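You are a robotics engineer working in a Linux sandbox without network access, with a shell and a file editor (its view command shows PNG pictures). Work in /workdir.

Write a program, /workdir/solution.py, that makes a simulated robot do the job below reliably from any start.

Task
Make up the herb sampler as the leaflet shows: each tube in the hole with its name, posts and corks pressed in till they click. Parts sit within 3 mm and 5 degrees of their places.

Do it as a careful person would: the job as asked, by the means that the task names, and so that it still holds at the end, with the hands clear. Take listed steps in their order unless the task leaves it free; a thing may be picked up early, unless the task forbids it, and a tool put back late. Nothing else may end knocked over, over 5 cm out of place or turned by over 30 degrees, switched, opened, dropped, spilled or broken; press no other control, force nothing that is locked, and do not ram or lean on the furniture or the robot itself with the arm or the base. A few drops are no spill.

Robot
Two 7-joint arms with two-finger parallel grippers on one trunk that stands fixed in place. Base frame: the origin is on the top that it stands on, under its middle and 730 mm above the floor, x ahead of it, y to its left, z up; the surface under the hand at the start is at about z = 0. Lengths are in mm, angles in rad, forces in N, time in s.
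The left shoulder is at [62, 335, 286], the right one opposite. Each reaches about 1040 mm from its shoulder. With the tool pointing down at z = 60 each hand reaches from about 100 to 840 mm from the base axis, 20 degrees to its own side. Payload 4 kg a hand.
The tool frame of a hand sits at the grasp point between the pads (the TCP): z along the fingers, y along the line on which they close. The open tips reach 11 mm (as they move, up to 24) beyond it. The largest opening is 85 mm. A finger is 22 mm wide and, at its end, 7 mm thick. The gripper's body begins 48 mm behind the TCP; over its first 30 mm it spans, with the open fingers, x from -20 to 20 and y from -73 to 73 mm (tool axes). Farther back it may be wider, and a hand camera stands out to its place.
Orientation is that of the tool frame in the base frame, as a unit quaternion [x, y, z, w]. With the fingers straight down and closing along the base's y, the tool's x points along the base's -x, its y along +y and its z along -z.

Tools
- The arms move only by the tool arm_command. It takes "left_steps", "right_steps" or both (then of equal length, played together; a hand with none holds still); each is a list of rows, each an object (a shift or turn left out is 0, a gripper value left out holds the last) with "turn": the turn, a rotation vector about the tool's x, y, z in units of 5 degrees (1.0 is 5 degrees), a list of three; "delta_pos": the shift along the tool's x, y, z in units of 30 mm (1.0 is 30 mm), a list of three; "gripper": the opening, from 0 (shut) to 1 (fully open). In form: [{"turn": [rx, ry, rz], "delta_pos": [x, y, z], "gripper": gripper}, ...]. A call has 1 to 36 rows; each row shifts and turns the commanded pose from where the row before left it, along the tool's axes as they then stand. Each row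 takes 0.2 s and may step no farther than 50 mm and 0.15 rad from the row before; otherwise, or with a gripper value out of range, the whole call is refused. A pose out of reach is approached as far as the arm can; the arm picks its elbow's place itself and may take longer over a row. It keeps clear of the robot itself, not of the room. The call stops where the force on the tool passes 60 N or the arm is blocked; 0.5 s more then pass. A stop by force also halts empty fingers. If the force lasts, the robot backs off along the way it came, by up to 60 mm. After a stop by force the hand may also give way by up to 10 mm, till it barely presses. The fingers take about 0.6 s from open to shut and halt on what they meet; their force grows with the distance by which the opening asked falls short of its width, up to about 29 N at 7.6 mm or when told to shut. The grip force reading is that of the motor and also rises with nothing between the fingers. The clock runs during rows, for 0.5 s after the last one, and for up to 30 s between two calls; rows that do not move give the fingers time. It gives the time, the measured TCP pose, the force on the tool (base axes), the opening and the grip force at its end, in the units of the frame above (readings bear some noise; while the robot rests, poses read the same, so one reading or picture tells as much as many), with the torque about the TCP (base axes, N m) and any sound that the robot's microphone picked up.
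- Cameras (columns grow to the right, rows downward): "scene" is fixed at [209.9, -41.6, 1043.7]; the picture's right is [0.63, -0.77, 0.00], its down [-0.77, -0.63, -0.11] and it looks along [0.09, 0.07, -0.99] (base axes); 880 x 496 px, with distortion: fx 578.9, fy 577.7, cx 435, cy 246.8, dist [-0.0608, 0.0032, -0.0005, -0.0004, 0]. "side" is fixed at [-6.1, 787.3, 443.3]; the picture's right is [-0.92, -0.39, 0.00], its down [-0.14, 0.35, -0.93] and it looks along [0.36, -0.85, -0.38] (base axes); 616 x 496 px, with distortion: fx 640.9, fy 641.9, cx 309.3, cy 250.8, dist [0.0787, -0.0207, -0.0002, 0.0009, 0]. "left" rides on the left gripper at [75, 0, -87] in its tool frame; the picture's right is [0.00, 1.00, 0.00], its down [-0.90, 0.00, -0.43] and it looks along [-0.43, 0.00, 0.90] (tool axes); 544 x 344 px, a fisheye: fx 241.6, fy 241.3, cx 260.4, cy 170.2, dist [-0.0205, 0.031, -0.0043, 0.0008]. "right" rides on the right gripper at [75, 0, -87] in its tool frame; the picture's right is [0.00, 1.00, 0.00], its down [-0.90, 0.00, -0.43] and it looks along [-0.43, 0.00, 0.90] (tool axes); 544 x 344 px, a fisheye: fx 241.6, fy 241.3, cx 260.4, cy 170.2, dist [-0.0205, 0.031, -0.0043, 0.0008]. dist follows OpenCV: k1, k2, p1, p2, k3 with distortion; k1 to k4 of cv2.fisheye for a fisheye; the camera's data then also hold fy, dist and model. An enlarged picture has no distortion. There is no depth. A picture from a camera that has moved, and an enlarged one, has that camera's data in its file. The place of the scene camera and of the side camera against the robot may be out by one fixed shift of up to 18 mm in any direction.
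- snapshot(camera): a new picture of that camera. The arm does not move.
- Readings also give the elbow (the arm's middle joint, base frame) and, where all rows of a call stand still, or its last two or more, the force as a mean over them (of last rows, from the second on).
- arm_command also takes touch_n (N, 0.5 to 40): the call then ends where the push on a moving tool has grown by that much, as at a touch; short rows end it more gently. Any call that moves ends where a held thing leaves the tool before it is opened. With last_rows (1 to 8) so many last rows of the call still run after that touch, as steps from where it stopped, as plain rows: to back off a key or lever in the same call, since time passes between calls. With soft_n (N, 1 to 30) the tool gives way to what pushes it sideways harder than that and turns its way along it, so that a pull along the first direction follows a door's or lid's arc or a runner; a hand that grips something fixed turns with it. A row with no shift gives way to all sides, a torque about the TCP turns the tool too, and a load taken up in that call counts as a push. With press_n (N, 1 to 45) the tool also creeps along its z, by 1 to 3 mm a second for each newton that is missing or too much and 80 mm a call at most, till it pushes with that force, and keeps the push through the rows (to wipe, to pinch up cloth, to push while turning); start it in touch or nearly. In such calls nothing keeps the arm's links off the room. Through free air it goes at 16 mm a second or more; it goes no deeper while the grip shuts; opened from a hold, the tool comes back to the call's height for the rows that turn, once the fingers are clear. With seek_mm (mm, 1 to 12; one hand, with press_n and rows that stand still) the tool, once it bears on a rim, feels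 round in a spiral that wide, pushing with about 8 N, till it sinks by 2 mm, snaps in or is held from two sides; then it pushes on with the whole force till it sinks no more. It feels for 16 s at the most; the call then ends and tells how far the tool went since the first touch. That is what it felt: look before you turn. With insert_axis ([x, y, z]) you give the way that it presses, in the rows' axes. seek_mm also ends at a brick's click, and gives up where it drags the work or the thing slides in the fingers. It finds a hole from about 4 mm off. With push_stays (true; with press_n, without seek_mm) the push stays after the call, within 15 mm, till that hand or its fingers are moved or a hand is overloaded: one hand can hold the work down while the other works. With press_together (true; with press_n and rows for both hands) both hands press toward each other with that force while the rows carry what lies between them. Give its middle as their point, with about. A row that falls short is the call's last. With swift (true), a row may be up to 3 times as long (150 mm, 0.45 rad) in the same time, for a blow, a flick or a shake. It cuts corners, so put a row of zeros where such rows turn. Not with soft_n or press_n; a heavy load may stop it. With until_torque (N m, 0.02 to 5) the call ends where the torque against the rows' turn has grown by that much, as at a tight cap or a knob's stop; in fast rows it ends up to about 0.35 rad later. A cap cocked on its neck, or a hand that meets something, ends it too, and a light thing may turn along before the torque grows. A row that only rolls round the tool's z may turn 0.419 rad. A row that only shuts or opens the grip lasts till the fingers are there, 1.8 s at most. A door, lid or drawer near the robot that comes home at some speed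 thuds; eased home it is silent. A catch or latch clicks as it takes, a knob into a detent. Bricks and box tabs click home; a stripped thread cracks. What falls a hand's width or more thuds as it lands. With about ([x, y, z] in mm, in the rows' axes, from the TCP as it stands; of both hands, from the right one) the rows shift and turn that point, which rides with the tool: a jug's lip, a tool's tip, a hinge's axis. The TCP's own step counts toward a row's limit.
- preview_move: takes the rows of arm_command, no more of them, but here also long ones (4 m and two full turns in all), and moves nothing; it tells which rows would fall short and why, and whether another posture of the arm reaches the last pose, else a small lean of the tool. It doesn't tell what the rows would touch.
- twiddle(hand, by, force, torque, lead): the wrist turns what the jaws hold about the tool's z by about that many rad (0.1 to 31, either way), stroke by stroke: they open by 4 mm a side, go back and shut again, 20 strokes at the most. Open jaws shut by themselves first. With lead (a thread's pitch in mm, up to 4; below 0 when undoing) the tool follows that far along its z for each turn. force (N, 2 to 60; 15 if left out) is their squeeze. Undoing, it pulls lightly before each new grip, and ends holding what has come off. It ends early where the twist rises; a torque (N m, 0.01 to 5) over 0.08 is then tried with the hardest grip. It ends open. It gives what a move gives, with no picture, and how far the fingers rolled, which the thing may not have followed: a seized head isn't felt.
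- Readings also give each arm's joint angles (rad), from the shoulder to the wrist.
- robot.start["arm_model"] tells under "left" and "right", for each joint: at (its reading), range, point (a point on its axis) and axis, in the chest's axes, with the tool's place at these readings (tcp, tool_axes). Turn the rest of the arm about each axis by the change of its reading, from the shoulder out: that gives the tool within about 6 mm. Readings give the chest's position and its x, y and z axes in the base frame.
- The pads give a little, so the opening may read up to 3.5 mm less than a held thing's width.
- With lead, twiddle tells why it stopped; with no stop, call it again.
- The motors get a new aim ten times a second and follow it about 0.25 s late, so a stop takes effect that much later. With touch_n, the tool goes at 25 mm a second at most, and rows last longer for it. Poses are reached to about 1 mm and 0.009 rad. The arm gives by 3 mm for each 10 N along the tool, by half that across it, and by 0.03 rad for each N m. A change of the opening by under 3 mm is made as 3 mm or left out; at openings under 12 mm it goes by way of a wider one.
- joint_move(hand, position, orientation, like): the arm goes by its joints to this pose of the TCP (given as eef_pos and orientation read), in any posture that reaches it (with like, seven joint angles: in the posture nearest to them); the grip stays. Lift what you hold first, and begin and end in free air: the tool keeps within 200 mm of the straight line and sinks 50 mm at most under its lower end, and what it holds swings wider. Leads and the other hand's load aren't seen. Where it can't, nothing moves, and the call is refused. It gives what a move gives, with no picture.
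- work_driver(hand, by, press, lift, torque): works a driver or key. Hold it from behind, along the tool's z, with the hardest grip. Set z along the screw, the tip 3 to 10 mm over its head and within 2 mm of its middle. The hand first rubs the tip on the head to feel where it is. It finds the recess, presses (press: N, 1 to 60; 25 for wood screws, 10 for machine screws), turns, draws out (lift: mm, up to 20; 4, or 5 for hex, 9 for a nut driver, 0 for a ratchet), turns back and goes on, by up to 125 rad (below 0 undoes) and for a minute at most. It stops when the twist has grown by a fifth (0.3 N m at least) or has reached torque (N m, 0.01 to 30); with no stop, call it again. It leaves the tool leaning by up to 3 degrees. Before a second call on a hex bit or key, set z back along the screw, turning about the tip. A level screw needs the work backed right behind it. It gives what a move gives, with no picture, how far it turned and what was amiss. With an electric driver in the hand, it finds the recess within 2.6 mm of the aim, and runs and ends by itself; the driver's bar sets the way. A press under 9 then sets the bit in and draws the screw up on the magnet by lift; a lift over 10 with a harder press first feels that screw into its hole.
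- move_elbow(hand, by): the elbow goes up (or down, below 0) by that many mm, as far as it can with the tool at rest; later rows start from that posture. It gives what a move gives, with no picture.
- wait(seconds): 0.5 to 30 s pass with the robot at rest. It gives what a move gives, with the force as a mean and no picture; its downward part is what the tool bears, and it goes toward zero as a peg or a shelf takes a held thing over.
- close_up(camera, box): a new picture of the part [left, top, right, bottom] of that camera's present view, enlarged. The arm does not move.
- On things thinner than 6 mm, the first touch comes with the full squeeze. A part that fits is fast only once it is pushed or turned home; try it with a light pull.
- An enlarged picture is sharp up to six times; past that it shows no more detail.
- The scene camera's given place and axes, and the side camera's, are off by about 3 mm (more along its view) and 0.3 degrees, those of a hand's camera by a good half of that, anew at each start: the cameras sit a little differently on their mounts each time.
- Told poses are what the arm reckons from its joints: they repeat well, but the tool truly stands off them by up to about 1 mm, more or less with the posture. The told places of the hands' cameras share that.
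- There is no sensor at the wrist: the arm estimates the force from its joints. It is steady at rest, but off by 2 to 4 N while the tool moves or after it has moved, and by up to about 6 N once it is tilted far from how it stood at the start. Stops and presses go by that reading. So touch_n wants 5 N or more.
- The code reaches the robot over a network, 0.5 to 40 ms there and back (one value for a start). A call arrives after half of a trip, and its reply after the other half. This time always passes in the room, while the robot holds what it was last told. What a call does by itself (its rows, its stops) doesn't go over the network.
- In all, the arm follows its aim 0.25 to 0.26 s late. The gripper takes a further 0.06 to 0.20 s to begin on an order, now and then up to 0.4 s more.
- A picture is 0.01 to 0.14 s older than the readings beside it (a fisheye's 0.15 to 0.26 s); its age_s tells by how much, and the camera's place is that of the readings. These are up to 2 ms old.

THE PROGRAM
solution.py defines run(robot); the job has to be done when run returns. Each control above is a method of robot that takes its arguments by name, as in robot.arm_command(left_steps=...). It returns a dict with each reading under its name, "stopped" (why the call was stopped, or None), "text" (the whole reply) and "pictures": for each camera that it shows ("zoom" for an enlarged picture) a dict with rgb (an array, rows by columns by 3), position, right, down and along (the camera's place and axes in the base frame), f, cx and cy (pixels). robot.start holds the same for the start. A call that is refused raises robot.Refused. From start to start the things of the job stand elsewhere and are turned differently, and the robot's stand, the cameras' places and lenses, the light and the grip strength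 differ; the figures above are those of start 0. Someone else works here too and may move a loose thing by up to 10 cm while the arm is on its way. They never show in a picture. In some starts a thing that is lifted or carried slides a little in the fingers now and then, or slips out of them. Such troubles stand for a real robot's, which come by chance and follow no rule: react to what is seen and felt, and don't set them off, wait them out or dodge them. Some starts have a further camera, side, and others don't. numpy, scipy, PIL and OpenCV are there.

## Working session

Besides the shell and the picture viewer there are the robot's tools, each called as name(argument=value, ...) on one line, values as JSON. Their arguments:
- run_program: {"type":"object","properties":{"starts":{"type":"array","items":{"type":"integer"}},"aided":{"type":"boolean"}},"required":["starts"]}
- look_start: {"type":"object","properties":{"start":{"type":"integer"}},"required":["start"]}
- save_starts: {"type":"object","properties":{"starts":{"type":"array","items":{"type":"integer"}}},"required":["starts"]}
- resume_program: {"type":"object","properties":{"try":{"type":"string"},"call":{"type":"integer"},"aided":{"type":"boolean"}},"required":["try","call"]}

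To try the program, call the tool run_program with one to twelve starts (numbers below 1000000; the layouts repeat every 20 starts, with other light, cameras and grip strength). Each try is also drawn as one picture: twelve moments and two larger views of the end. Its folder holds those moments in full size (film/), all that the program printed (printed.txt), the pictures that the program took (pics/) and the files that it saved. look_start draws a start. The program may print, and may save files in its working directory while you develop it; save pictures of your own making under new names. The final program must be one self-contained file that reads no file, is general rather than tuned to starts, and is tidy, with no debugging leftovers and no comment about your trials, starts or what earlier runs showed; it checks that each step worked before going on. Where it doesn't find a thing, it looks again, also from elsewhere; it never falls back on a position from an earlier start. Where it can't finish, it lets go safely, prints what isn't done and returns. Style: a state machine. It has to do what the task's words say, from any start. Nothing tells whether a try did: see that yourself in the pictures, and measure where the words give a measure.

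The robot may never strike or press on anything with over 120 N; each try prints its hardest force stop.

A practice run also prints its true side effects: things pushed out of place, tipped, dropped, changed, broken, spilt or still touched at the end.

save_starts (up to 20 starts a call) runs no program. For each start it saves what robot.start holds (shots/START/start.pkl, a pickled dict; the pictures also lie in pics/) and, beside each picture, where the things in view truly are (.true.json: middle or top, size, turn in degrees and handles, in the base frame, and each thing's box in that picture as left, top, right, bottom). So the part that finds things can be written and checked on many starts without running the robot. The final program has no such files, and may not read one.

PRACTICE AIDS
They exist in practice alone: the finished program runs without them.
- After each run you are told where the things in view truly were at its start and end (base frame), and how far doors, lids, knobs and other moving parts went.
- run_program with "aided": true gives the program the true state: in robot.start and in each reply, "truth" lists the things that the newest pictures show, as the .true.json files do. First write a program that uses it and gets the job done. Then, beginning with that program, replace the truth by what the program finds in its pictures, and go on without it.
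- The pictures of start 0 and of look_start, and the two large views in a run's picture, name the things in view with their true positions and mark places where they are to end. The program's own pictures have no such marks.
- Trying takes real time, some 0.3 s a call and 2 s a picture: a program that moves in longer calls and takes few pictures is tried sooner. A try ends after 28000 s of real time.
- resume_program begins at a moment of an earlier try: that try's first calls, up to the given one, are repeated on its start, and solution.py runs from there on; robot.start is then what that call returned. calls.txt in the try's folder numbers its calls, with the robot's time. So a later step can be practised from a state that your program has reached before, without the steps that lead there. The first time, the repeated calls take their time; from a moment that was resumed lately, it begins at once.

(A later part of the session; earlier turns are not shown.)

```bash
cd /workdir; cat src/c_arm.py
```

```text
# ---------------------------------------------------------------- arms

FULL_OPENING = 85.0
ROW_SHIFT, ROW_TURN, MOST_ROWS = 45.0, 0.14, 36
HIGH_UP, LINK_RADIUS, ELBOW_RADIUS = 330.0, 80.0, 72.0


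class NoWay(Trouble):
    """An arm can't get where it was sent; nothing has been touched."""


class Dropped(Trouble):
    """The held part has left the fingers."""

    def __init__(self, thing):
        super().__init__(f'a {thing.shape.name} slipped out of the fingers')
        self.thing = thing


def tool_axes(yaw, tilt=0.0):
    """The tool with its camera toward the heading yaw + 180 and its wrist leaning toward yaw."""
    return leaning(yaw, tilt) @ np.diag([-1.0, 1.0, -1.0])


def tool_angles(R):
    yaw = azimuth(R[:, 1]) - 90
    return yaw, np.degrees(np.arctan2(-R[:, 2] @ heading(yaw), -R[2, 2]))


def fingertip(opening):
    """How far the fingertips reach beyond the TCP."""
    return np.sqrt(57.15 ** 2 - (opening / 2 - 5.9) ** 2) - 32.85


def hand_balls(opening):
    """Fingers, body, camera and wrist as balls (x, y, z, radius) in the tool's axes."""
    y, tip = opening / 2, fingertip(opening)
    side = [(x, y + 3.5, tip - back, 3.5) for x in (-8.5, 0, 8.5) for back in (2.5, 9, 16, 23, 30)]
    for sign in (-1, 1):
        side += [(4 * sign, y + 10.5, tip - back, 3.5) for back in (11, 17, 24, 31)]
        side += [(11 * sign, y + 8, tip - 45, 9), (5 * sign, y + 23, tip - 52, 11),
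                 (11 * sign, y / 2 + 10, tip / 2 - 61, 9)]
    side += [(0, y / 2 + 42, tip / 2 - 64, 15), (0, 55, -80, 17), (0, 20, -72, 24),
             (48, 24, -175, 33)]
    middle = [(81, 0, -100, 27), (55, 0, -125, 20)] + [(0, 0, -z, 48) for z in range(112, 320, 33)]
    return np.vstack([side, np.array(side) * [1, -1, 1, 1], middle])


def carried(balls, places, axes):
    """The balls for each of many tool poses."""
    centres = places[:, None] + balls[:, :3] @ axes.transpose(0, 2, 1)
    return np.dstack([centres, np.tile(balls[:, 3], (len(places), 1))])


def stacked(poses):
    return np.array([pose.p for pose in poses]), np.array([pose.R for pose in poses])


def in_steps(poses, step=ROW_SHIFT):
    """The way on from the first pose through the others, in steps that one row can take."""
    path = []
    for here, there in zip(poses, poses[1:]):
        turn, shift = rotation_vector(there.R @ here.R.T), there.p - here.p
        count = max(1, int(np.ceil(max(norm(shift) / step, norm(turn) / ROW_TURN))))
        path += [here.moved(k / count * shift, k / count * turn) for k in range(1, count + 1)]
    return path


def plumb_line(start, end):
    """The poses after one pose on the way up or down to another."""
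    count = int(np.ceil((norm(end.p - start.p) - 1) / 40))
    return [Pose(p, end.R) for p in np.linspace(start.p, end.p, count + 1)[1:]]


class Chain:
    """The joints of one arm."""
    UPPER, FORE, WRIST = 420.8, 314.4, 309.5

    def __init__(self, model, chest):
        self.model, self.chest, self.limits = model, chest, np.array(model['range'])
        points, axes, tool = self.forward(np.zeros(7))
        self.signs = np.sign(axes[:, 1:].sum(1))
        self.shoulder = np.r_[points[0, :2], points[1, 2]]
        self.stretched = tool.R

    def forward(self, joints):
        """A point on each joint's axis, these axes, and the tool's pose."""
        model, moved, points, axes = self.model, Pose(self.chest), [], []
        for angle, point, axis in zip(joints - model['at'], model['point'], model['axis']):
            points.append(moved.world(point))
            axes.append(moved.R @ axis)
            moved = moved @ Pose(point, rotation(angle * unit(axis))) @ Pose(-np.array(point))
        tool = moved @ Pose(model['tcp'], np.array(model['tool_axes']).T)
        return np.array(points), np.array(axes), tool

    def elbows_along(self, joints, poses):
        """Where the elbow goes while the joints follow tool poses with the least motion."""
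        points, axes, tool = self.forward(joints)
        elbows = []
        for pose in poses:
            slopes = np.c_[np.cross(axes, tool.p - points), axes].T
            gap = np.r_[pose.p - tool.p, rotation_vector(pose.R @ tool.R.T)]
            joints = joints + np.linalg.pinv(slopes) @ gap
            points, axes, tool = self.forward(joints)
            elbows.append(points[3])
        return np.array(elbows)

    def postures(self, places, axes):
        """For each tool pose the joint angles with the elbow at its highest, and that elbow."""
        wrists = places - self.WRIST * axes[:, :, 2]
        span, chord = norm(wrists - self.shoulder)[:, None], unit(wrists - self.shoulder)
        hinge = unit(np.cross(UP, chord))
        along = np.clip((span ** 2 + self.UPPER ** 2 - self.FORE ** 2) / (2 * span * self.UPPER),
                        -1, 1)
        upper = along * chord + np.sqrt(1 - along ** 2) * np.cross(chord, hinge)
        elbows = self.shoulder + self.UPPER * upper
        fore = unit(wrists - elbows)
        first, second = (np.stack([np.cross(hinge, z), hinge, z], -1) for z in (upper, fore))
        shoulder = self.euler(first, (upper * chord)[:, :2].sum(1))
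        bend = np.arccos(np.clip((upper * fore).sum(1), -1, 1))
        wrist = self.euler(second.swapaxes(1, 2) @ axes @ self.stretched.T, 1)
        return np.c_[shoulder, bend, wrist] * self.signs, elbows

    @staticmethod
    def euler(M, sense):
        """Turns about z, y and z again that make up M, the middle one of the given sense."""
        sign = np.where(sense < 0, -1, 1)
        return np.stack([np.arctan2(sign * M[..., 1, 2], sign * M[..., 0, 2]),
                         sign * np.arccos(np.clip(M[..., 2, 2], -1, 1)),
                         np.arctan2(sign * M[..., 2, 1], -sign * M[..., 2, 0])], -1)

    def lean(self, joints):
        """How far the upper arm leans toward the hand in postures."""
        return joints[:, 1] * self.signs[1]

    def leeway(self, joints):
        """How far postures are from the joints' ends and from the arm's dead points."""
        ends = np.minimum(joints - self.limits[:, 0], self.limits[:, 1] - joints).min(1)
        return np.min([ends, abs(joints[:, 3]) - 0.4, abs(joints[:, 5]) - 0.2], axis=0)

    def link_balls(self, elbows, places, axes):
        """The upper arm and the forearm as balls, for each of many tool poses."""
        share, wrists = np.linspace(0, 1, 5)[:, None, None], places - self.WRIST * axes[:, :, 2]
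        centres = np.vstack([elbows + 0.6 * share[1:] * (self.shoulder - elbows),
                             elbows + share * (wrists - elbows)]).swapaxes(0, 1)
        return np.dstack([centres, np.full(centres.shape[:2], LINK_RADIUS)])


class Room:
    """Where everything is, and what the arms have to keep clear of."""
    FAR_WALL, RIGHT_WALL = 410.0, 680.0     # from the board's middle
    MAST = np.array([(-0.19 * z, 0, z, 35 if z < 750 else 90) for z in range(50, 850, 90)])

    def __init__(self):
        self.things, self.arms, self.board, self.base = [], [], None, None
        self.clicked = False

    def all(self, shape):
        return [thing for thing in self.things if thing.shape is shape]

    def rivals(self, shape):
        """The things in whose place a part of a shape can't be."""
        return [thing for thing in self.things
                if (shape, thing.shape) not in ((TUBE, CUP), (RAIL, POST))]

    def rack(self):
        return [self.base] + [thing for thing in self.things if thing.seat is not None]

    def move_rack(self, pose):
        level = Pose([*pose.p[:2], self.base.pose.p[2]], leaning(azimuth(pose.R[:, 0])))
        for thing in self.rack()[1:]:
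            thing.pose = level @ self.base.pose.inverse() @ thing.pose
        self.base.pose = level

    def seat(self, shape, number):
        """Where a part is to end."""
        x, z = SEATS[shape][number]
        return self.base.pose @ Pose([x, 0, z])

    def free_seats(self, shape, but=None):
        taken = {thing.seat for thing in self.all(shape) if thing is not but}
        numbers = [number for number in range(len(SEATS[shape])) if number not in taken]
        if shape is CORK:
            return [tube.seat for tube in self.all(TUBE) if tube.done and tube.seat in numbers]
        return numbers

    def inside(self, points):
        """How far points lie within the board's edges, seen from above."""
        return (BOARD.half - abs(self.board.pose.local(points)))[..., :2].min(-1)

    def clearance(self, balls, skip=()):
        """The least gap between each set of balls and the loose things, 40 mm at most."""
        centres, radii = balls[..., :3], balls[..., 3]
        gaps = np.full(radii.shape, 40.0)
        for thing in self.things:
            if thing not in skip:
                near = norm(centres - thing.pose.p) - radii < thing.shape.size + 40
                gaps[near] = np.minimum(gaps[near], thing.distance(centres[near]) - radii[near])
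        return gaps.min(-1)

    def fixed_clearance(self, balls, arm):
        """The same for the table, the board, the walls, the mast and the other arm."""
        centres = balls[..., :3]
        gaps = centres[..., 2]
        if self.board:
            x, y, _ = np.moveaxis(self.board.pose.local(centres), -1, 0)
            gaps = np.min([gaps, self.board.distance(centres), x + self.RIGHT_WALL,
                           y + self.FAR_WALL], axis=0)
        for ball in np.vstack([self.MAST] + [a.bulk for a in self.arms if a is not arm]):
            gaps = np.minimum(gaps, norm(centres - ball[:3]) - ball[3])
        return (gaps - balls[..., 3]).min(-1)


class Arm:
    """One arm with its gripper and camera."""

    def __init__(self, robot, name, room):
        self.robot, self.name, self.room = robot, name, room
        self.chain = Chain(robot.start['arm_model'][name], robot.start['chest position'])
        self.load = None        # the held part, its pose in the tool's axes
        self.load_width = 0.0
        self.shunned = []       # tool poses that did not work
        self.read(robot.start)
        self.stay()
        self.lens = robot.start['pictures'][name]
        self.lens_pose = self.pose
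        self.mount_error = Pose()
        self.rest = np.array([380, np.copysign(460, self.chain.shoulder[1]), 300])

    def read(self, reply):
        def value(key):
            return np.array(reply[f'{self.name}_{key}'], float)
        self.pose = Pose(value('eef_pos'), Rotation.from_quat(value('orientation')).as_matrix())
        self.joints, self.elbow = value('joint angles'), value('elbow')
        self.opening = float(value('gripper_width'))
        self.room.clicked |= any(text.startswith('heard') and ('snap' in text or 'click' in text)
                                 for text in reply.get('text', '').splitlines())

    def balls(self, pose=None):
        return carried(hand_balls(self.opening), *stacked([pose or self.pose]))[0]

    def stay(self):
        """Note the room that the arm takes up while the other one works."""
        spine = self.pose.world([(0, 0, -z) for z in (30, 130, 220, Chain.WRIST)])
        self.bulk = np.vstack([np.c_[spine, [95, 115, 80, 70]],
                               self.chain.link_balls(self.elbow[None], *stacked([self.pose]))[0]])

    # -- moving

    def check(self, reply):
        """Take in the reply to a move; tells why the move was stopped, if it was."""
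        self.read(reply)
        stopped = reply['stopped'] or ''
        if self.load and ('left the tool' in stopped or self.opening < self.load_width - 5):
            lost, self.load = self.load, None
            raise Dropped(lost.at(self.pose @ lost.pose))
        if 'passed its limit' in stopped or 'blocked' in stopped:
            raise Trouble(f'the {self.name} arm ran into something')
        return stopped

    def command(self, rows, **options):
        return self.check(self.robot.arm_command(**{f'{self.name}_steps': rows}, **options))

    def rows(self, path):
        return [{'delta_pos': (here.local(there.p) / 30).tolist(),
                 'turn': (np.degrees(rotation_vector(here.R.T @ there.R)) / 5).tolist()}
                for here, there in zip([self.pose] + path, path)]

    def elbow_fits(self, elbows):
        return self.room.fixed_clearance(np.c_[elbows, [ELBOW_RADIUS] * len(elbows)][:, None],
                                         self) > 0

    def checked_rows(self, poses, step):
        """The rows through poses, unless they lead down and bring the elbow to a wall."""
        path = in_steps([self.pose, *poses], step)
        if path[-1].p[2] < self.pose.p[2] - 5 and not self.elbow_fits(
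                self.chain.elbows_along(self.joints, path)).all():
            self.shunned.append(path[-1])
            raise NoWay(f'there is no room for the {self.name} elbow')
        return self.rows(path)

    def move(self, *poses, opening=None):
        """Straight from pose to pose, through free air."""
        rows = self.checked_rows(poses, ROW_SHIFT)
        if opening is not None:
            rows[0]['gripper'] = opening / FULL_OPENING
        for first in range(0, len(rows), MOST_ROWS):
            stopped = self.command(rows[first:first + MOST_ROWS])
            if stopped:
                raise Trouble(f'the {self.name} arm stopped: {stopped}')
        if self.pose.apart(poses[-1])[0] > 3:
            self.command(self.rows(in_steps([self.pose, poses[-1]]))[:MOST_ROWS])

    def rise(self, height):
        self.move(self.pose.moved(height * UP))

    def feel(self, goal, force, step):
        """Slowly toward a pose; tells whether the tool met something on the way."""
        step = max(step, norm(goal.p - self.pose.p) / (MOST_ROWS - 1))
        return bool(self.command(self.checked_rows([goal], step), touch_n=force))

    def push(self, goal, force):
        """Down to a pose and on against what is there, till the push has grown to a force.
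        Returns how far above the pose the tool ends."""
        self.feel(goal.moved(-(3 + 0.45 * force) * UP), force, 1.4)
        return self.pose.p[2] - goal.p[2]

    def grip(self, opening):
        self.command([{'gripper': opening / FULL_OPENING}])

    def posture_at(self, pose):
        return self.chain.postures(*stacked([pose]))[0][0]

    def swing(self, goal):
        """To a pose by the joints, into the posture that the plans count on."""
        try:
            self.check(self.robot.joint_move(
                hand=self.name, position=goal.p.tolist(), like=self.posture_at(goal).tolist(),
                orientation=Rotation.from_matrix(goal.R).as_quat().tolist()))
        except self.robot.Refused:
            return False
        return True

    def follow(self, path, opening=None):
        """Along closely spaced poses. Left to itself the elbow drifts aside, so the arm stops
        to raise it again. Tells whether it got to the end."""
        while path:
            places, axes = stacked([self.pose] + path)
            tops = self.chain.postures(places, axes)[1]
            if norm(tops[0] - self.elbow) > 50:
                by = tops[0, 2] - self.elbow[2] + 40
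                self.check(self.robot.move_elbow(hand=self.name, by=by))
            elbows = self.chain.elbows_along(self.joints, path)
            fits = self.elbow_fits(elbows)
            if not fits[0]:
                return False
            count = max(1, np.argmin(np.r_[fits & (norm(elbows - tops[1:]) < 100), False]))
            self.move(*path[:count], opening=opening)
            if not self.is_at(path[count - 1], 4):
                return False
            path = path[count:]
        return True

    def glide(self, goal, opening):
        """Up or down, level over whatever is in the way, and down; tells whether it got there."""
        for across in itertools.islice(self.paths(goal, max(opening or 0, self.opening)), 4):
            if self.can_follow(across + [goal]):
                if (self.follow(plumb_line(self.pose, across[0])) and
                        self.follow(across[1:], opening)):
                    self.follow(plumb_line(across[-1], goal))
                break
        return self.is_at(goal)

    def gets_to(self, goal, opening):
        return self.glide(goal, opening) or self.detour(goal) and self.glide(goal, opening)

    def travel(self, goal, opening=None):
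        if not self.gets_to(goal, opening):
            self.shunned.append(goal)
            raise NoWay(f'the {self.name} arm did not get to {goal.p.round()}')

    def park(self):
        """Out of the way of the other arm and of the scene camera."""
        self.untwist()
        if norm(self.pose.p - self.rest) > 40:
            self.travel(self.pick_yaw(self.rest))
            self.untwist()
        self.stay()

    def untwist(self):
        """Past a dead point the arm can come into a mirrored posture: swing it back."""
        if abs(self.posture_at(self.pose) - self.joints).max() > 1.8:
            self.detour(self.pick_yaw(self.rest))

    def is_at(self, goal, slack=1):
        gap, angle = self.pose.apart(goal)
        return gap < 5 * slack and angle < 3 * slack

    def can_follow(self, path):
        rows = self.rows(in_steps([self.pose] + path))
        try:
            reply = self.robot.preview_move(**{f'{self.name}_steps': rows[:MOST_ROWS]})
        except self.robot.Refused:
            return False
        return 'would fall short' not in reply['text']

    def detour(self, goal):
        """High up, then by the joints to above the goal; tells whether it got there."""
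        start, above = (Pose([*pose.p[:2], max(pose.p[2], HIGH_UP)], pose.R)
                        for pose in (self.pose, goal))
        self.move(start)
        if self.swing(above):
            return True
        self.move(Pose(start.p, tool_axes(tool_angles(start.R)[0])))
        upright = Pose(above.p, tool_axes(tool_angles(goal.R)[0]))
        return self.swing(upright) or self.swing(self.pick_yaw(self.rest)) and self.swing(upright)

    # -- planning

    def paths(self, goal, opening):
        """Clear level ways to above a pose. Those on which the upper arm leans back come last:
        it then passes the shoulder's dead point."""
        (yaw, tilt), (end_yaw, end_tilt) = tool_angles(self.pose.R), tool_angles(goal.R)
        short = wrap(end_yaw - yaw)
        level = max(self.pose.p[2], goal.p[2])
        heights = np.r_[level:max(level, HIGH_UP) + 1:25, level - 40:goal.p[2]:-40]
        worse = []
        for height, (turn, upright) in itertools.product(
                heights, ((short, False), (short, True), (short - np.copysign(360, short), True))):
            first = np.r_[self.pose.p[:2], height, yaw, tilt]
            last = np.r_[goal.p[:2], height, yaw + turn, end_tilt]
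            stops = [first] + [np.r_[end[:4], 0] for end in (first, last) if upright] + [last]
            steps = [first]
            for a, b in zip(stops, stops[1:]):
                count = 1 + int(max(norm(b[:3] - a[:3]) / 42, norm(b[3:] - a[3:]) / 7.5))
                steps += list(np.linspace(a, b, count + 1)[1:])
            across = [Pose(step[:3], tool_axes(*step[3:])) for step in steps]
            if self.is_clear(across, goal, opening):
                joints = self.chain.postures(*stacked([self.pose, *across, goal]))[0]
                leans = self.chain.lean(joints)
                if leans.min() > min(leans[0], leans[-1], 0.08) - 0.03:
                    yield across
                else:
                    worse.append(across)
        yield from worse

    def is_clear(self, across, goal, opening):
        up, down = plumb_line(self.pose, across[0]), plumb_line(across[-1], goal)
        between = [Pose((a.p + b.p) / 2, a.R) for a, b in zip(across, across[1:])]
        places, axes = stacked(up + across + down)
        joints, elbows = self.chain.postures(places, axes)
        joints[:, 6] = np.unwrap(np.r_[self.joints[6], joints[:, 6]])[1:]
        leeway, lean = self.chain.leeway(joints), self.chain.lean(joints)
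        if (leeway.min() < min(leeway[0] - 0.02, 0.03) or leeway[-1] < 0 or
                lean.min() < min(lean[len(up)], lean[-1], 0) - 0.25):
            return False
        hand = hand_balls(opening)
        links = self.chain.link_balls(elbows, places, axes)
        balls = np.hstack([carried(hand, places, axes), links])
        if min(self.room.clearance(balls).min(), self.room.fixed_clearance(balls, self).min()) < 0:
            return False
        balls = carried(np.vstack([hand, self.load.balls()]) if self.load else hand,
                        *stacked(across + between))
        return min(self.room.clearance(balls).min(),
                   self.room.fixed_clearance(balls, self).min()) > 14

    def costs(self, poses, opening, skip=(), back=None, lowest=0, least_gap=1.5):
        """How awkward each tool pose is, infinite where it can't be taken. The hand comes in
        along its fingers from a distance back, or else from above."""
        places, axes = stacked(poses)
        entries = places + (50 * UP if back is None else -back * axes[:, :, 2])
        stages = places, entries, entries * [1, 1, 0] + self.rest * UP
        joints, elbows = zip(*(self.chain.postures(stage, axes) for stage in stages))
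        leeway = np.minimum(*map(self.chain.leeway, joints[:2]))
        ok = (leeway > 0.1) & (np.ptp([posture[:, 6] for posture in joints], axis=0) < 2)
        costs = np.full(len(poses), np.inf)
        if ok.any():
            links = np.hstack([self.chain.link_balls(elbow, stage, axes)[ok]
                               for elbow, stage in zip(elbows, stages)])
            *hand, overhead = (carried(hand_balls(opening), stage[ok], axes[ok])
                               for stage in (0.6 * places + 0.4 * entries, *stages))
            gap = self.room.clearance(np.hstack(hand + [links]), skip)
            berth = self.room.fixed_clearance(np.hstack([links, overhead]), self)
            free = (gap > least_gap) & (berth > 20)
            free &= self.room.fixed_clearance(np.hstack(hand), self) > lowest
            costs[ok] = np.where(free, 3 * ramp(1 - gap / 12) + 10 * ramp(1 - berth / 90), np.inf)
        for pose in self.shunned:
            costs += 10 * (norm(places - pose.p) < 120) * (axes[:, :, 2] @ pose.axis > 0.93)
        across = -np.sign(self.rest[1]) * (places[:, 1] - 0.6 * Chain.WRIST * axes[:, 1, 2])
        backward = np.maximum(0.25 - self.chain.lean(joints[0]), 0)
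        return costs + 15 * ramp(0.5 - leeway) + 1.2 * ramp(across / 100) + 4 * backward

    def effort(self, poses):
        """How far the joints have to go to each pose."""
        return norm(self.chain.postures(*stacked(poses))[0] - self.joints)

    def pick_yaw(self, place):
        """The handiest upright tool pose at a place."""
        poses = [Pose(place, tool_axes(yaw)) for yaw in range(0, 360, 15)]
        return poses[np.argmin(self.costs(poses, self.opening) + 0.2 * self.effort(poses))]

    # -- looking

    def look(self, things=(), margin=10.0):
        """An enlarged picture of things and of margin mm around them, or else the whole view."""
        self.read(self.robot.wait(seconds=0.5))
        lens = View(self.lens, self.pose @ self.lens_pose.inverse())
        if len(things):
            points = np.vstack([thing.outline(lens.pose.p, 5)[0] for thing in things])
            picture = enlarged(self.robot, self.name, lens, points, margin)
        else:
            picture = self.robot.snapshot(camera=self.name)['pictures'][self.name]
        balls = self.balls()
        return View(picture, self.pose @ self.mount_error @ self.pose.inverse(),
                    balls[norm(balls[:, :3] - lens.pose.p) > 45])
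```

```bash
cd /workdir; cat src/a_geometry.py; cat src/d_survey.py
```

```text
"""Make up the herb sampler in the leaflet's order: posts, rail, tubes, corks.

The parts are found and measured by matching their outlines in enlarged pictures. A planner
picks the hand, the grasp and the way, and puts a part down to take it anew where one grasp
can't bring it into its place. The class Job at the end is the state machine.
Lengths are in mm; angles are in degrees unless they are joint angles or rotation vectors.
"""
import itertools
from dataclasses import dataclass, replace

import cv2
import numpy as np
from scipy.optimize import least_squares, linear_sum_assignment
from scipy.spatial.transform import Rotation

X, Y, UP = np.eye(3)


class Trouble(Exception):
    """A step did not work."""


# ---------------------------------------------------------------- geometry

def norm(v):
    return np.linalg.norm(v, axis=-1)


def unit(v):
    v = np.asarray(v, float)
    return v / np.maximum(norm(v), 1e-9)[..., None]


def ramp(x):
    """A cost that sets in softly above zero."""
    return np.maximum(x, 0) ** 2


def rotation(vector):
    return cv2.Rodrigues(np.asarray(vector, float))[0]


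def rotation_vector(R):
    return Rotation.from_matrix(R).as_rotvec()


def heading(yaw):
    return np.array([np.cos(np.radians(yaw)), np.sin(np.radians(yaw)), 0.0])


def azimuth(v):
    return np.degrees(np.arctan2(v[1], v[0]))


def wrap(angle):
    return (angle + 180) % 360 - 180


def leaning(yaw, pitch=0.0):
    """Axes whose z leans from the vertical toward the heading yaw."""
    return rotation(np.radians(yaw) * UP) @ rotation([0, np.radians(pitch), 0])


class Pose:
    """A place p with axes R."""

    def __init__(self, p=(0, 0, 0), R=np.eye(3)):
        self.p, self.R = np.array(p, float), R

    def __matmul__(self, other):
        return Pose(self.world(other.p), self.R @ other.R)

    def world(self, points):
        return np.asarray(points) @ self.R.T + self.p

    def local(self, points):
        return (points - self.p) @ self.R

    def inverse(self):
        return Pose(-self.p @ self.R, self.R.T)

    def moved(self, shift, turn=(0, 0, 0)):
        """Shifted, and turned about its own place, in the outer axes."""
        return Pose(self.p + shift, rotation(turn) @ self.R)

    def apart(self, other):
        return norm(self.p - other.p), np.degrees(norm(rotation_vector(self.R.T @ other.R)))

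    @property
    def axis(self):
        return self.R[:, 2]


# ---------------------------------------------------------------- shapes

def circle(centre, radius, step):
    """Points and tangents of a level circle."""
    angle = np.linspace(0, 2 * np.pi, 2 * max(5, round(np.pi * radius / step)), endpoint=False)
    out = np.c_[np.cos(angle), np.sin(angle), 0 * angle]
    return np.asarray(centre) + radius * out, np.c_[-out[:, 1], out[:, 0], out[:, 2]]


def line(a, b, step):
    a, b = np.asarray(a, float), np.asarray(b, float)
    count = max(1, round(norm(b - a) / step))
    return a + np.outer((np.arange(count) + 0.5) / count, b - a), np.tile(unit(b - a), (count, 1))


def edge_rows(points, tangents, weight):
    """Outline samples as rows of place, tangent and weight."""
    return np.c_[points, tangents, np.broadcast_to(weight, len(points))]


class Turned:
    """A solid of revolution: its profile of (radius, height) from bottom to top, and circles
    (radius, height) that show on its top."""

    def __init__(self, name, profile, marks=()):
        self.name, self.profile, self.marks = name, np.array(profile, float), marks
        self.radius, self.top = self.profile.max(0)
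        self.size = np.hypot(self.radius, self.top)
        self.sides = np.diff(self.profile, axis=0)
        self.normals = unit(self.sides[:, ::-1] * [1, -1])
        heights = np.linspace(-1, 1, 2 + int(self.top / 4)) * (self.top - 5)
        self.balls = np.c_[np.outer(heights, UP), self.radius_at(heights)]

    def height(self, pitch):
        """How high its middle is when it rests with its axis leaning by pitch."""
        return (self.profile @ [abs(np.sin(np.radians(pitch))), -np.cos(np.radians(pitch))]).max()

    def radius_at(self, z):
        return np.interp(z, self.profile[:, 1], self.profile[:, 0], left=-1, right=-1)

    def distance(self, points):
        r, z = np.hypot(points[..., 0], points[..., 1]), points[..., 2]
        offset = np.stack([r, z], -1)[..., None, :] - self.profile[:-1]
        share = np.clip((offset * self.sides).sum(-1) / (self.sides ** 2).sum(-1), 0, 1)
        gap = norm(offset - share[..., None] * self.sides).min(-1)
        return np.where(r < self.radius_at(z), -gap, gap)

    def flanks(self, eye, low, high, step):
        """The two lines along which the eye grazes the side between two profile points."""
        nr, nz = unit([high[1] - low[1], low[0] - high[0]])
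        cosine = (nr * low[0] + nz * (low[1] - eye[2])) / (nr * norm(eye[:2]) + 1e-9)
        for sign in (-1, 1) if abs(cosine) < 1 else ():
            out = heading(azimuth(eye) + sign * np.degrees(np.arccos(cosine)))
            yield line(low[0] * out + low[1] * UP, high[0] * out + high[1] * UP, step)

    def outline(self, eye, step):
        rows = [edge_rows(*circle(z * UP, r, step), 0.7) for r, z in self.marks]
        for k, (r, z) in enumerate(self.profile[1:-1]):
            points, tangents = circle(z * UP, r, step)
            sight = unit(eye - points)
            sight = np.c_[(sight[:, :2] * points[:, :2]).sum(1) / r, sight[:, 2]]
            below, above = (sight @ self.normals[k:k + 2].T > 0).T
            crease = 0.5 * (1 - self.normals[k] @ self.normals[k + 1])
            rows.append(edge_rows(points, tangents, (below ^ above) + crease * (below & above)))
        for low, high in zip(self.profile, self.profile[1:]):
            if high[1] - low[1] > 2:
                rows += [edge_rows(*flank, 1) for flank in self.flanks(eye, low, high, step)]
        rows = np.vstack(rows)
        rows = rows[rows[:, 6] > 0]
        rays = rows[:, :3] + np.geomspace(0.7, 2 * self.size, 14)[:, None, None] * unit(
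            eye - rows[:, :3])
        inside = np.hypot(rays[..., 0], rays[..., 1]) < self.radius_at(rays[..., 2]) - 0.1
        return rows[~inside.any(0)]


class Tube(Turned):
    """A glass tube; what shows best is its coloured band and the herbs in it."""
    BAND, BAND_RADIUS, HERBS, HERB_RADIUS = (17.0, 37.0), 12.7, 37.3, 10.8
    CORE = np.vstack([circle(z * UP, 6, 4)[0] for z in (-15, 0, 15, 25, 35)])

    def __init__(self):
        super().__init__('tube', [(0, -57.5), (12.5, -57.5), (12.5, 57.5), (0, 57.5)])

    def outline(self, eye, step):
        r, band, rows = self.radius, self.BAND_RADIUS, []
        for radius, z, weight, all_round in (
                (band, self.BAND[0], 1, False), (band, self.BAND[1], 1, False),
                (self.HERB_RADIUS, self.HERBS, 1, eye[2] > self.HERBS),
                (r, self.top, 0.4, True), (r, -self.top, 0.3, False)):
            points, tangents = circle(z * UP, radius, step)
            front = ((eye - points)[:, :2] * points[:, :2]).sum(1) > 0
            rows.append(edge_rows(points, tangents, weight)[front | all_round])
        levels = (-self.top, *self.BAND, self.top)
        for low, high, radius, weight in zip(levels, levels[1:], (r, band, r), (0.4, 1, 0.4)):
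            rows += [edge_rows(*flank, weight)
                     for flank in self.flanks(eye, (radius, low), (radius, high), step)]
        return np.vstack(rows)

    def colour_spots(self, eye):
        """Places on the band that face the eye."""
        return np.array([self.radius * heading(azimuth(eye) + turn) + z * UP
                         for turn in range(-50, 51, 10)
                         for z in np.linspace(self.BAND[0] + 3, self.BAND[1] - 3, 5)])


class Plate:
    """A flat box, with circles (x, y, height over the top, radius) that show on it."""

    def __init__(self, name, size, marks=(), corner=0.0):
        self.name, self.half, self.marks, self.corner = name, np.array(size) / 2, marks, corner
        self.radius, self.top, self.size = self.half[1], self.half[2], norm(self.half)
        ball = max(self.top, self.radius / 5)
        spread = [np.linspace(ball - h, h - ball, 1 + int(h / ball)) for h in self.half[:2]]
        self.balls = np.array([(x, y, 0, ball) for x, y in itertools.product(*spread)])

    def height(self, pitch):
        return self.half @ abs(leaning(0, pitch)[2])

    def distance(self, points):
        out = np.abs(points) - self.half
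        return norm(np.maximum(out, 0)) + np.minimum(out.max(-1), 0)

    def outline(self, eye, step):
        top = np.copysign(self.top, eye[2]) * UP
        rows = [edge_rows(*circle(top + place, r, min(step, r / 2)), 1) for *place, r in self.marks]
        for k, sign in itertools.product((0, 1), (-1, 1)):
            middle = sign * self.half[k] * np.eye(3)[k]
            reach = (self.half[1 - k] - self.corner) * np.eye(3)[1 - k]
            points, tangents = line(middle - reach, middle + reach, 1.5 * step)
            shows = sign * eye[k] - self.half[k] > 0.1 * abs(eye[2])
            rows.append(edge_rows(points + top, tangents, 0.5 if shows else 1))
            if shows:
                rows.append(edge_rows(points - top, tangents, 0.5))
        return np.vstack(rows)


TUBE_HOLES = (-84, -42, 0, 42, 84)
POST_HOLES = (-118, 118)
LABEL_ROW = -24
CUP_PLACES = ((200, 0), (260, 0), (200, 70), (260, 70), (320, 70))
RING_PLACES = ((-200, -70), (-260, -70))
BOARD = Plate('board', (720, 240, 10), [(*place, 28, 19.5) for place in CUP_PLACES] +
              [(*place, 10, r) for place in RING_PLACES for r in (5.75, 11.5)])
BASE = Plate('base', (270, 64, 22),
             [(x, 0, 0, 13.3) for x in TUBE_HOLES] + [(x, 0, 0, 5.2) for x in POST_HOLES], 4)
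RAIL = Plate('rail', (270, 42, 12),
             [(x, 0, 0, 13.3) for x in TUBE_HOLES] + [(x, 0, 0, 5.7) for x in POST_HOLES], 4)
LEAFLET = Plate('leaflet', (420, 300, 2))
POST = Turned('post', [(0, -35), (3.8, -35), (5, -33.8), (5, -24), (9, -24), (9, 24), (5, 24),
                       (5, 33.8), (3.8, 35), (0, 35)])
CORK = Turned('cork', [(0, -13), (8.2, -13), (10, -11), (10, -0.5), (13.94, -0.5), (13.94, 11),
                       (12.5, 13), (0, 13)])
TUBE = Tube()
CUP = Turned('cup', [(0, -14), (19.5, -14), (19.5, 14), (0, 14)], [(13.5, 14)])
RING = Turned('ring', [(0, -5), (11.5, -5), (11.5, 5), (0, 5)], [(5.75, 5)])
BOARD_TOP = 2 * BOARD.top

# The parts in the leaflet's order, with their middles (x, z) in the axes of the base.
SEATS = {POST: [(x, 35.0) for x in POST_HOLES], RAIL: [(0, 65.0)],
         TUBE: [(x, 57.0) for x in TUBE_HOLES], CORK: [(x, 115.5) for x in TUBE_HOLES]}


@dataclass(eq=False)
class Thing:
    shape: object
    pose: Pose
    score: float = 0.0          # how well its outline matched when last seen
    hues: object = 0.0          # of a tube: how much its colour speaks against each label
    herb: int = None            # of a tube: the number of the label that it belongs to
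    top_known: bool = True      # of a post: whether its axis is known to point to its top
    seat: int = None            # the number of the place in the rack where it is
    done: bool = False
    former: tuple = ()          # the poses from which it has been taken up

    def at(self, pose):
        return replace(self, pose=pose)

    @property
    def lengthwise(self):
        return self.pose.R[:, 0] if self.shape is RAIL else self.pose.axis

    @property
    def is_fallen(self):
        return self.shape in (TUBE, RAIL) and self.pose.axis[2] < 0.999

    def is_end_on(self, eye):
        """Whether it has fallen and is seen from its end, where a tube is just a round thing."""
        return self.is_fallen and abs(unit(eye - self.pose.p) @ self.lengthwise) > 0.94

    def distance(self, points):
        return self.shape.distance(self.pose.local(points))

    def balls(self):
        return np.c_[self.pose.world(self.shape.balls[:, :3]), self.shape.balls[:, 3]]

    def outline(self, eye, step):
        rows = self.shape.outline(self.pose.local(eye), step)
        return self.pose.world(rows[:, :3]), rows[:, 3:6] @ self.pose.R.T, rows[:, 6]


# ---------------------------------------------------------------- finding things

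WORK_AREA = np.array([[90.0, -620.0], [620.0, 560.0]])
OVERVIEW_PIXEL = 0.5


def resting(shape, pitch, yaws=(0,), ground=BOARD_TOP):
    """A thing at x = y = 0 as it rests on the board, in several headings."""
    return [Thing(shape, Pose((ground + shape.height(pitch)) * UP, leaning(yaw, pitch)),
                  top_known=shape is not POST) for yaw in yaws]


TEMPLATES = {
    BASE: [resting(BASE, 0, np.arange(-180, 0, 2.5))],
    RAIL: [resting(RAIL, 0, np.arange(-180, 0, 2.5))],
    TUBE: [resting(TUBE, 0)],
    POST: [resting(POST, 90, np.arange(-180, 0, 7.5))],
    CORK: [resting(CORK, 0), resting(CORK, 180), resting(CORK, 90, range(0, 360, 15)),
           resting(CORK, 68, range(0, 360, 15))]}
FALLEN = {
    RAIL: [resting(RAIL, pitch, np.arange(0, 360, 2.5), ground)
           for pitch, ground in ((3, 26), (10, 22), (17, 16))],
    TUBE: [resting(TUBE, 90, range(0, 360, 6))] + [
        resting(TUBE, pitch, range(0, 360, step), 22)
        for pitch, step in ((14, 30), (30, 15), (48, 10), (70, 8), (110, 8))]}


def overview(robot, lens):
    """Close-ups of the scene camera's view, joined into one picture that looks straight down."""
    (low, high), eye = WORK_AREA, lens.pose.p
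    size = ((high - low) / OVERVIEW_PIXEL).astype(int)
    whole = View({'rgb': np.zeros((size[1], size[0], 3), np.uint8), 'position': eye, 'right': X,
                  'down': -Y, 'along': -UP, 'f': eye[2] / OVERVIEW_PIXEL,
                  'cx': (eye[0] - low[0]) / OVERVIEW_PIXEL,
                  'cy': (high[1] - eye[1]) / OVERVIEW_PIXEL})
    corners = np.array(list(itertools.product(*WORK_AREA.T, [0])))
    grid = np.array(list(itertools.product(*np.linspace(low, high, 80).T, [0])))
    grid, tile = grid[lens.covers(grid)], lens.size / 4
    for cell in np.unique(lens.project(grid) // tile, axis=0):
        box = np.clip([cell * tile - [4, 3], (cell + 1) * tile + [4, 3]], 0, lens.size)
        part = View(robot.close_up(camera='scene', box=box.astype(int).ravel().tolist())
                    ['pictures']['zoom'])
        shared = grid[part.covers(grid)]
        gain = np.median((lens.colours(shared) + 1) / (part.colours(shared) + 1))
        warp = cv2.getPerspectiveTransform(*(view.project(corners).astype(np.float32)
                                             for view in (part, whole)))
        cv2.warpPerspective(cv2.convertScaleAbs(part.rgb, alpha=gain), warp, tuple(size),
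                            whole.rgb, borderMode=cv2.BORDER_TRANSPARENT)
    return whole.picture


def tints(colours):
    """Colours without their brightness."""
    logs = np.log(colours + 4)
    return logs - logs.mean(-1, keepdims=True)


def hue(colours):
    r, g, b = np.median(colours, axis=0)
    return np.degrees(np.arctan2(np.sqrt(3) * (g - b), 2 * r - g - b))


class Palette:
    """How one camera sees the wood of the base and the labels of its holes."""

    def __init__(self, view, base):
        def patch(x, y):
            return view.colours(base.pose.world([(x + i, y + j, BASE.top)
                                                 for i in (-8, -4, 0, 4, 8) for j in (-2, 0, 2)]))
        self.wood = tints(np.median([patch(x, -LABEL_ROW) for x in TUBE_HOLES], axis=(0, 1)))
        self.labels = np.array([hue(patch(x, LABEL_ROW)) for x in TUBE_HOLES])

    def shows_herbs(self, view, tube):
        """Whether a fallen tube is seen from its side, and what is in it has another hue than
        wood, or a much fuller one."""
        colours = tints(view.colours(tube.pose.world(TUBE.CORE)))
        fullness = colours @ self.wood / (self.wood @ self.wood)
        herbal = (fullness > 1.3) | (norm(colours - np.outer(fullness, self.wood)) > 0.1)
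        return herbal.mean() > 0.5 and not tube.is_end_on(view.pose.p)

    def judged(self, view, thing):
        """A tube with the colour of its band, or a part with a lower score if it isn't of wood."""
        if thing.shape is TUBE:
            eye = thing.pose.local(view.pose.p)
            off = wrap(hue(view.colours(thing.pose.world(TUBE.colour_spots(eye)))) - self.labels)
            side_on = min(norm(unit(eye)[:2]) / 0.3, 1) ** 4    # from above the band hardly shows
            return replace(thing, hues=side_on * np.minimum(abs(off), 40) ** 2)
        if isinstance(thing.shape, Plate):
            return thing
        rim = thing.outline(view.pose.p, 3)[0]
        off = norm(tints(view.colours(0.7 * rim + 0.3 * thing.pose.p)) - self.wood)
        return replace(thing, score=thing.score - max(np.percentile(off, 75) - 0.2, 0))


def explained(view, thing, others):
    """Whether a thing would lie in one of the others or behind it."""
    sight = thing.pose.p + np.outer(np.arange(0, 300, 1.5), unit(view.pose.p - thing.pose.p))
    *centres, radii = thing.balls().T
    return any(other.distance(sight).min() < 0 or
               (other.distance(np.transpose(centres)) < radii - 6).any()
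               for other in others if norm(other.pose.p - sight).min() < other.shape.size + 60)


def candidates(view, room, templates, area, cell, count, plausible=None):
    """Things like the templates that may rest on the board or the table in an area."""
    found = []
    for group in templates:
        hits = filter(plausible, search(view, group, *area, cell, 0.3, 40 * count))
        found += [settled(view, room, guess, 1.3 * cell) for hit in itertools.islice(hits, count)
                  for guess in grounded(view, room, hit, hit.pose.p[2] - BOARD_TOP)]
    return found


def grounded(view, room, thing, height):
    """A thing moved along the line of sight to a height over the board or the table beside it."""
    ray = thing.pose.p - view.pose.p
    high, low = (thing.at(thing.pose.moved((ground + height - thing.pose.p[2]) * ray / ray[2]))
                 for ground in (BOARD_TOP, 0))
    return [high] * bool(room.inside(high.pose.p) > -3) + [low] * bool(room.inside(low.pose.p) < -5)


def settled(view, room, thing, slack):
    """Fit a resting thing that may be off by about slack mm. One that has fallen lies flat, or
    else leans on something at any slant and height."""
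    shape = thing.shape
    ways = freedoms([slack * X, slack * Y, 0.4 * UP], [min(4, 120 / shape.size) * UP])
    if not thing.is_fallen:
        return fit([view], thing, ways, 2.2 * slack)
    pitch, turns = (90, [1.5 * X, 1.5 * Y]) if shape is TUBE else (0, [1.5 * X, Y, 0.4 * UP])
    slants = freedoms([X, Y, 3 * unit(thing.pose.p - view.pose.p)], turns @ thing.pose.R.T)
    for size, reach in ((1, 3.5), (0.5, 1.1)):
        thing = fit([view], thing, size * slack * slants, reach * slack)
    level = thing.at(Pose(thing.pose.p, leaning(azimuth(thing.lengthwise), pitch)))
    return best_of([replace(thing, score=thing.score - 0.04)] + [
        fit([view], flat, ways, 2.2 * slack)
        for flat in grounded(view, room, level, shape.height(pitch))])


def best_of(things):
    return max(things, key=lambda thing: thing.score, default=None)


def sure_of(thing, least, name):
    if not thing or thing.score < least:
        raise Trouble(f'the {name} is not in sight')
    return thing


def same_way_up(pose, earlier):
    """Both ends of a post look alike: keep the one that was its top."""
    return pose if pose.axis @ earlier.axis > 0 else pose @ Pose(R=leaning(0, 180))


def steadied(believed, seen, grip, eye):
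    """A held part's pose without what a picture tells poorly: slight turns, and a change of
    depth that would mean that it has moved sideways in the fingers rather than down."""
    turn = rotation_vector(seen.R @ believed.R.T)
    turn *= turn @ turn / (turn @ turn + np.radians(1) ** 2)
    shift, sight = seen.world(believed.local(grip)) - grip, unit(grip - eye)
    weighted = sight * [32, 32, 1]
    shift -= sight * np.clip(weighted @ shift / (weighted @ sight + 1), -2.5, 2.5)
    return Pose(grip + shift, rotation(turn)) @ Pose(-grip) @ believed


def around(point, reach):
    return point[:2] + [[-reach], [reach]]


def board_seen(view, board):
    """The board where a camera that may be out of place makes it out, in height too."""
    for reach in (24, 8, 3):
        ways = freedoms(reach * np.diag([0.4, 0.4, 0.7]), [max(0.3, reach / 24) * UP])
        board = fit([view], board, ways, reach)
    return board


def find_board(view):
    templates = [Thing(BOARD, Pose(BOARD.top * UP, leaning(yaw))) for yaw in range(50, 131, 2)]
    hits = search(view, templates, *around(WORK_AREA.mean(0), 300), 4, 0.3, 3)
    return best_of(board_seen(view, hit) for hit in hits)


def find_leaflet(view, board):
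    """The leaflet, which stands leaning back behind the board."""
    templates = [Thing(LEAFLET, Pose(132 * UP, leaning(yaw, -62) @ leaning(90)))
                 for yaw in range(-16, 17, 2)]
    hits = search(view, templates, *(board.pose.p[:2] + [[170, -260], [350, 260]]), 5, 0.1, 12)
    return best_of(fit([view], hit.at(hit.pose.moved(back * X)), freedoms([6 * X, 6 * Y], [2 * UP]),
                       14) for hit in hits for back in (-14, 0, 14, 28))


def balls_of(things):
    return np.vstack([NO_BALLS] + [thing.balls() for thing in things])


def rack_seen(view, room, reach, others=(), change=Pose()):
    """The base as a picture shows it and the rail on it, if the rack stands about where it did
    before a change. Other things may hide a part of it."""
    parts = [thing.at(change @ thing.pose) for thing in room.rack()]
    ways = freedoms([0.5 * reach * X, 0.5 * reach * Y, 0.4 * UP], [0.2 * reach * UP])
    plates = [part for part in parts if part.shape in (BASE, RAIL)]
    fits = [fit([view], plate, ways, reach,
                balls_of([part for part in parts[1:] if part is not plate] + list(others)))
            for plate in plates]
    scores = np.array([seen.score for seen in fits])
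    weights = (scores >= min(scores.max(), 0.5)) * (scores + 0.01)
    offsets = [(*(seen.pose.p - plate.pose.p)[:2], wrap(azimuth(seen.pose.R[:, 0]) -
                                                        azimuth(plate.pose.R[:, 0])))
               for seen, plate in zip(fits, plates)]
    x, y, turn = np.average(offsets, axis=0, weights=weights)
    return Thing(BASE, parts[0].pose.moved([x, y, 0], np.radians(turn) * UP), scores.max())


def find_rack(view, room, reach):
    """The base, wherever within reach mm the rack now stands."""
    top = ([rail for rail in room.all(RAIL) if rail.done] + [room.base])[0].pose
    shape = BASE if top is room.base.pose else RAIL
    templates = [Thing(shape, top.moved(-top.p * [1, 1, 0], np.radians(turn) * UP))
                 for turn in np.arange(-reach / 3, reach / 3, 2.5)]
    changes = [hit.pose @ top.inverse()
               for hit in search(view, templates, *around(top.p, reach), 2.5, 0.25, 4)]
    return best_of(rack_seen(view, room, 5, change=change) for change in [Pose()] + changes)
```

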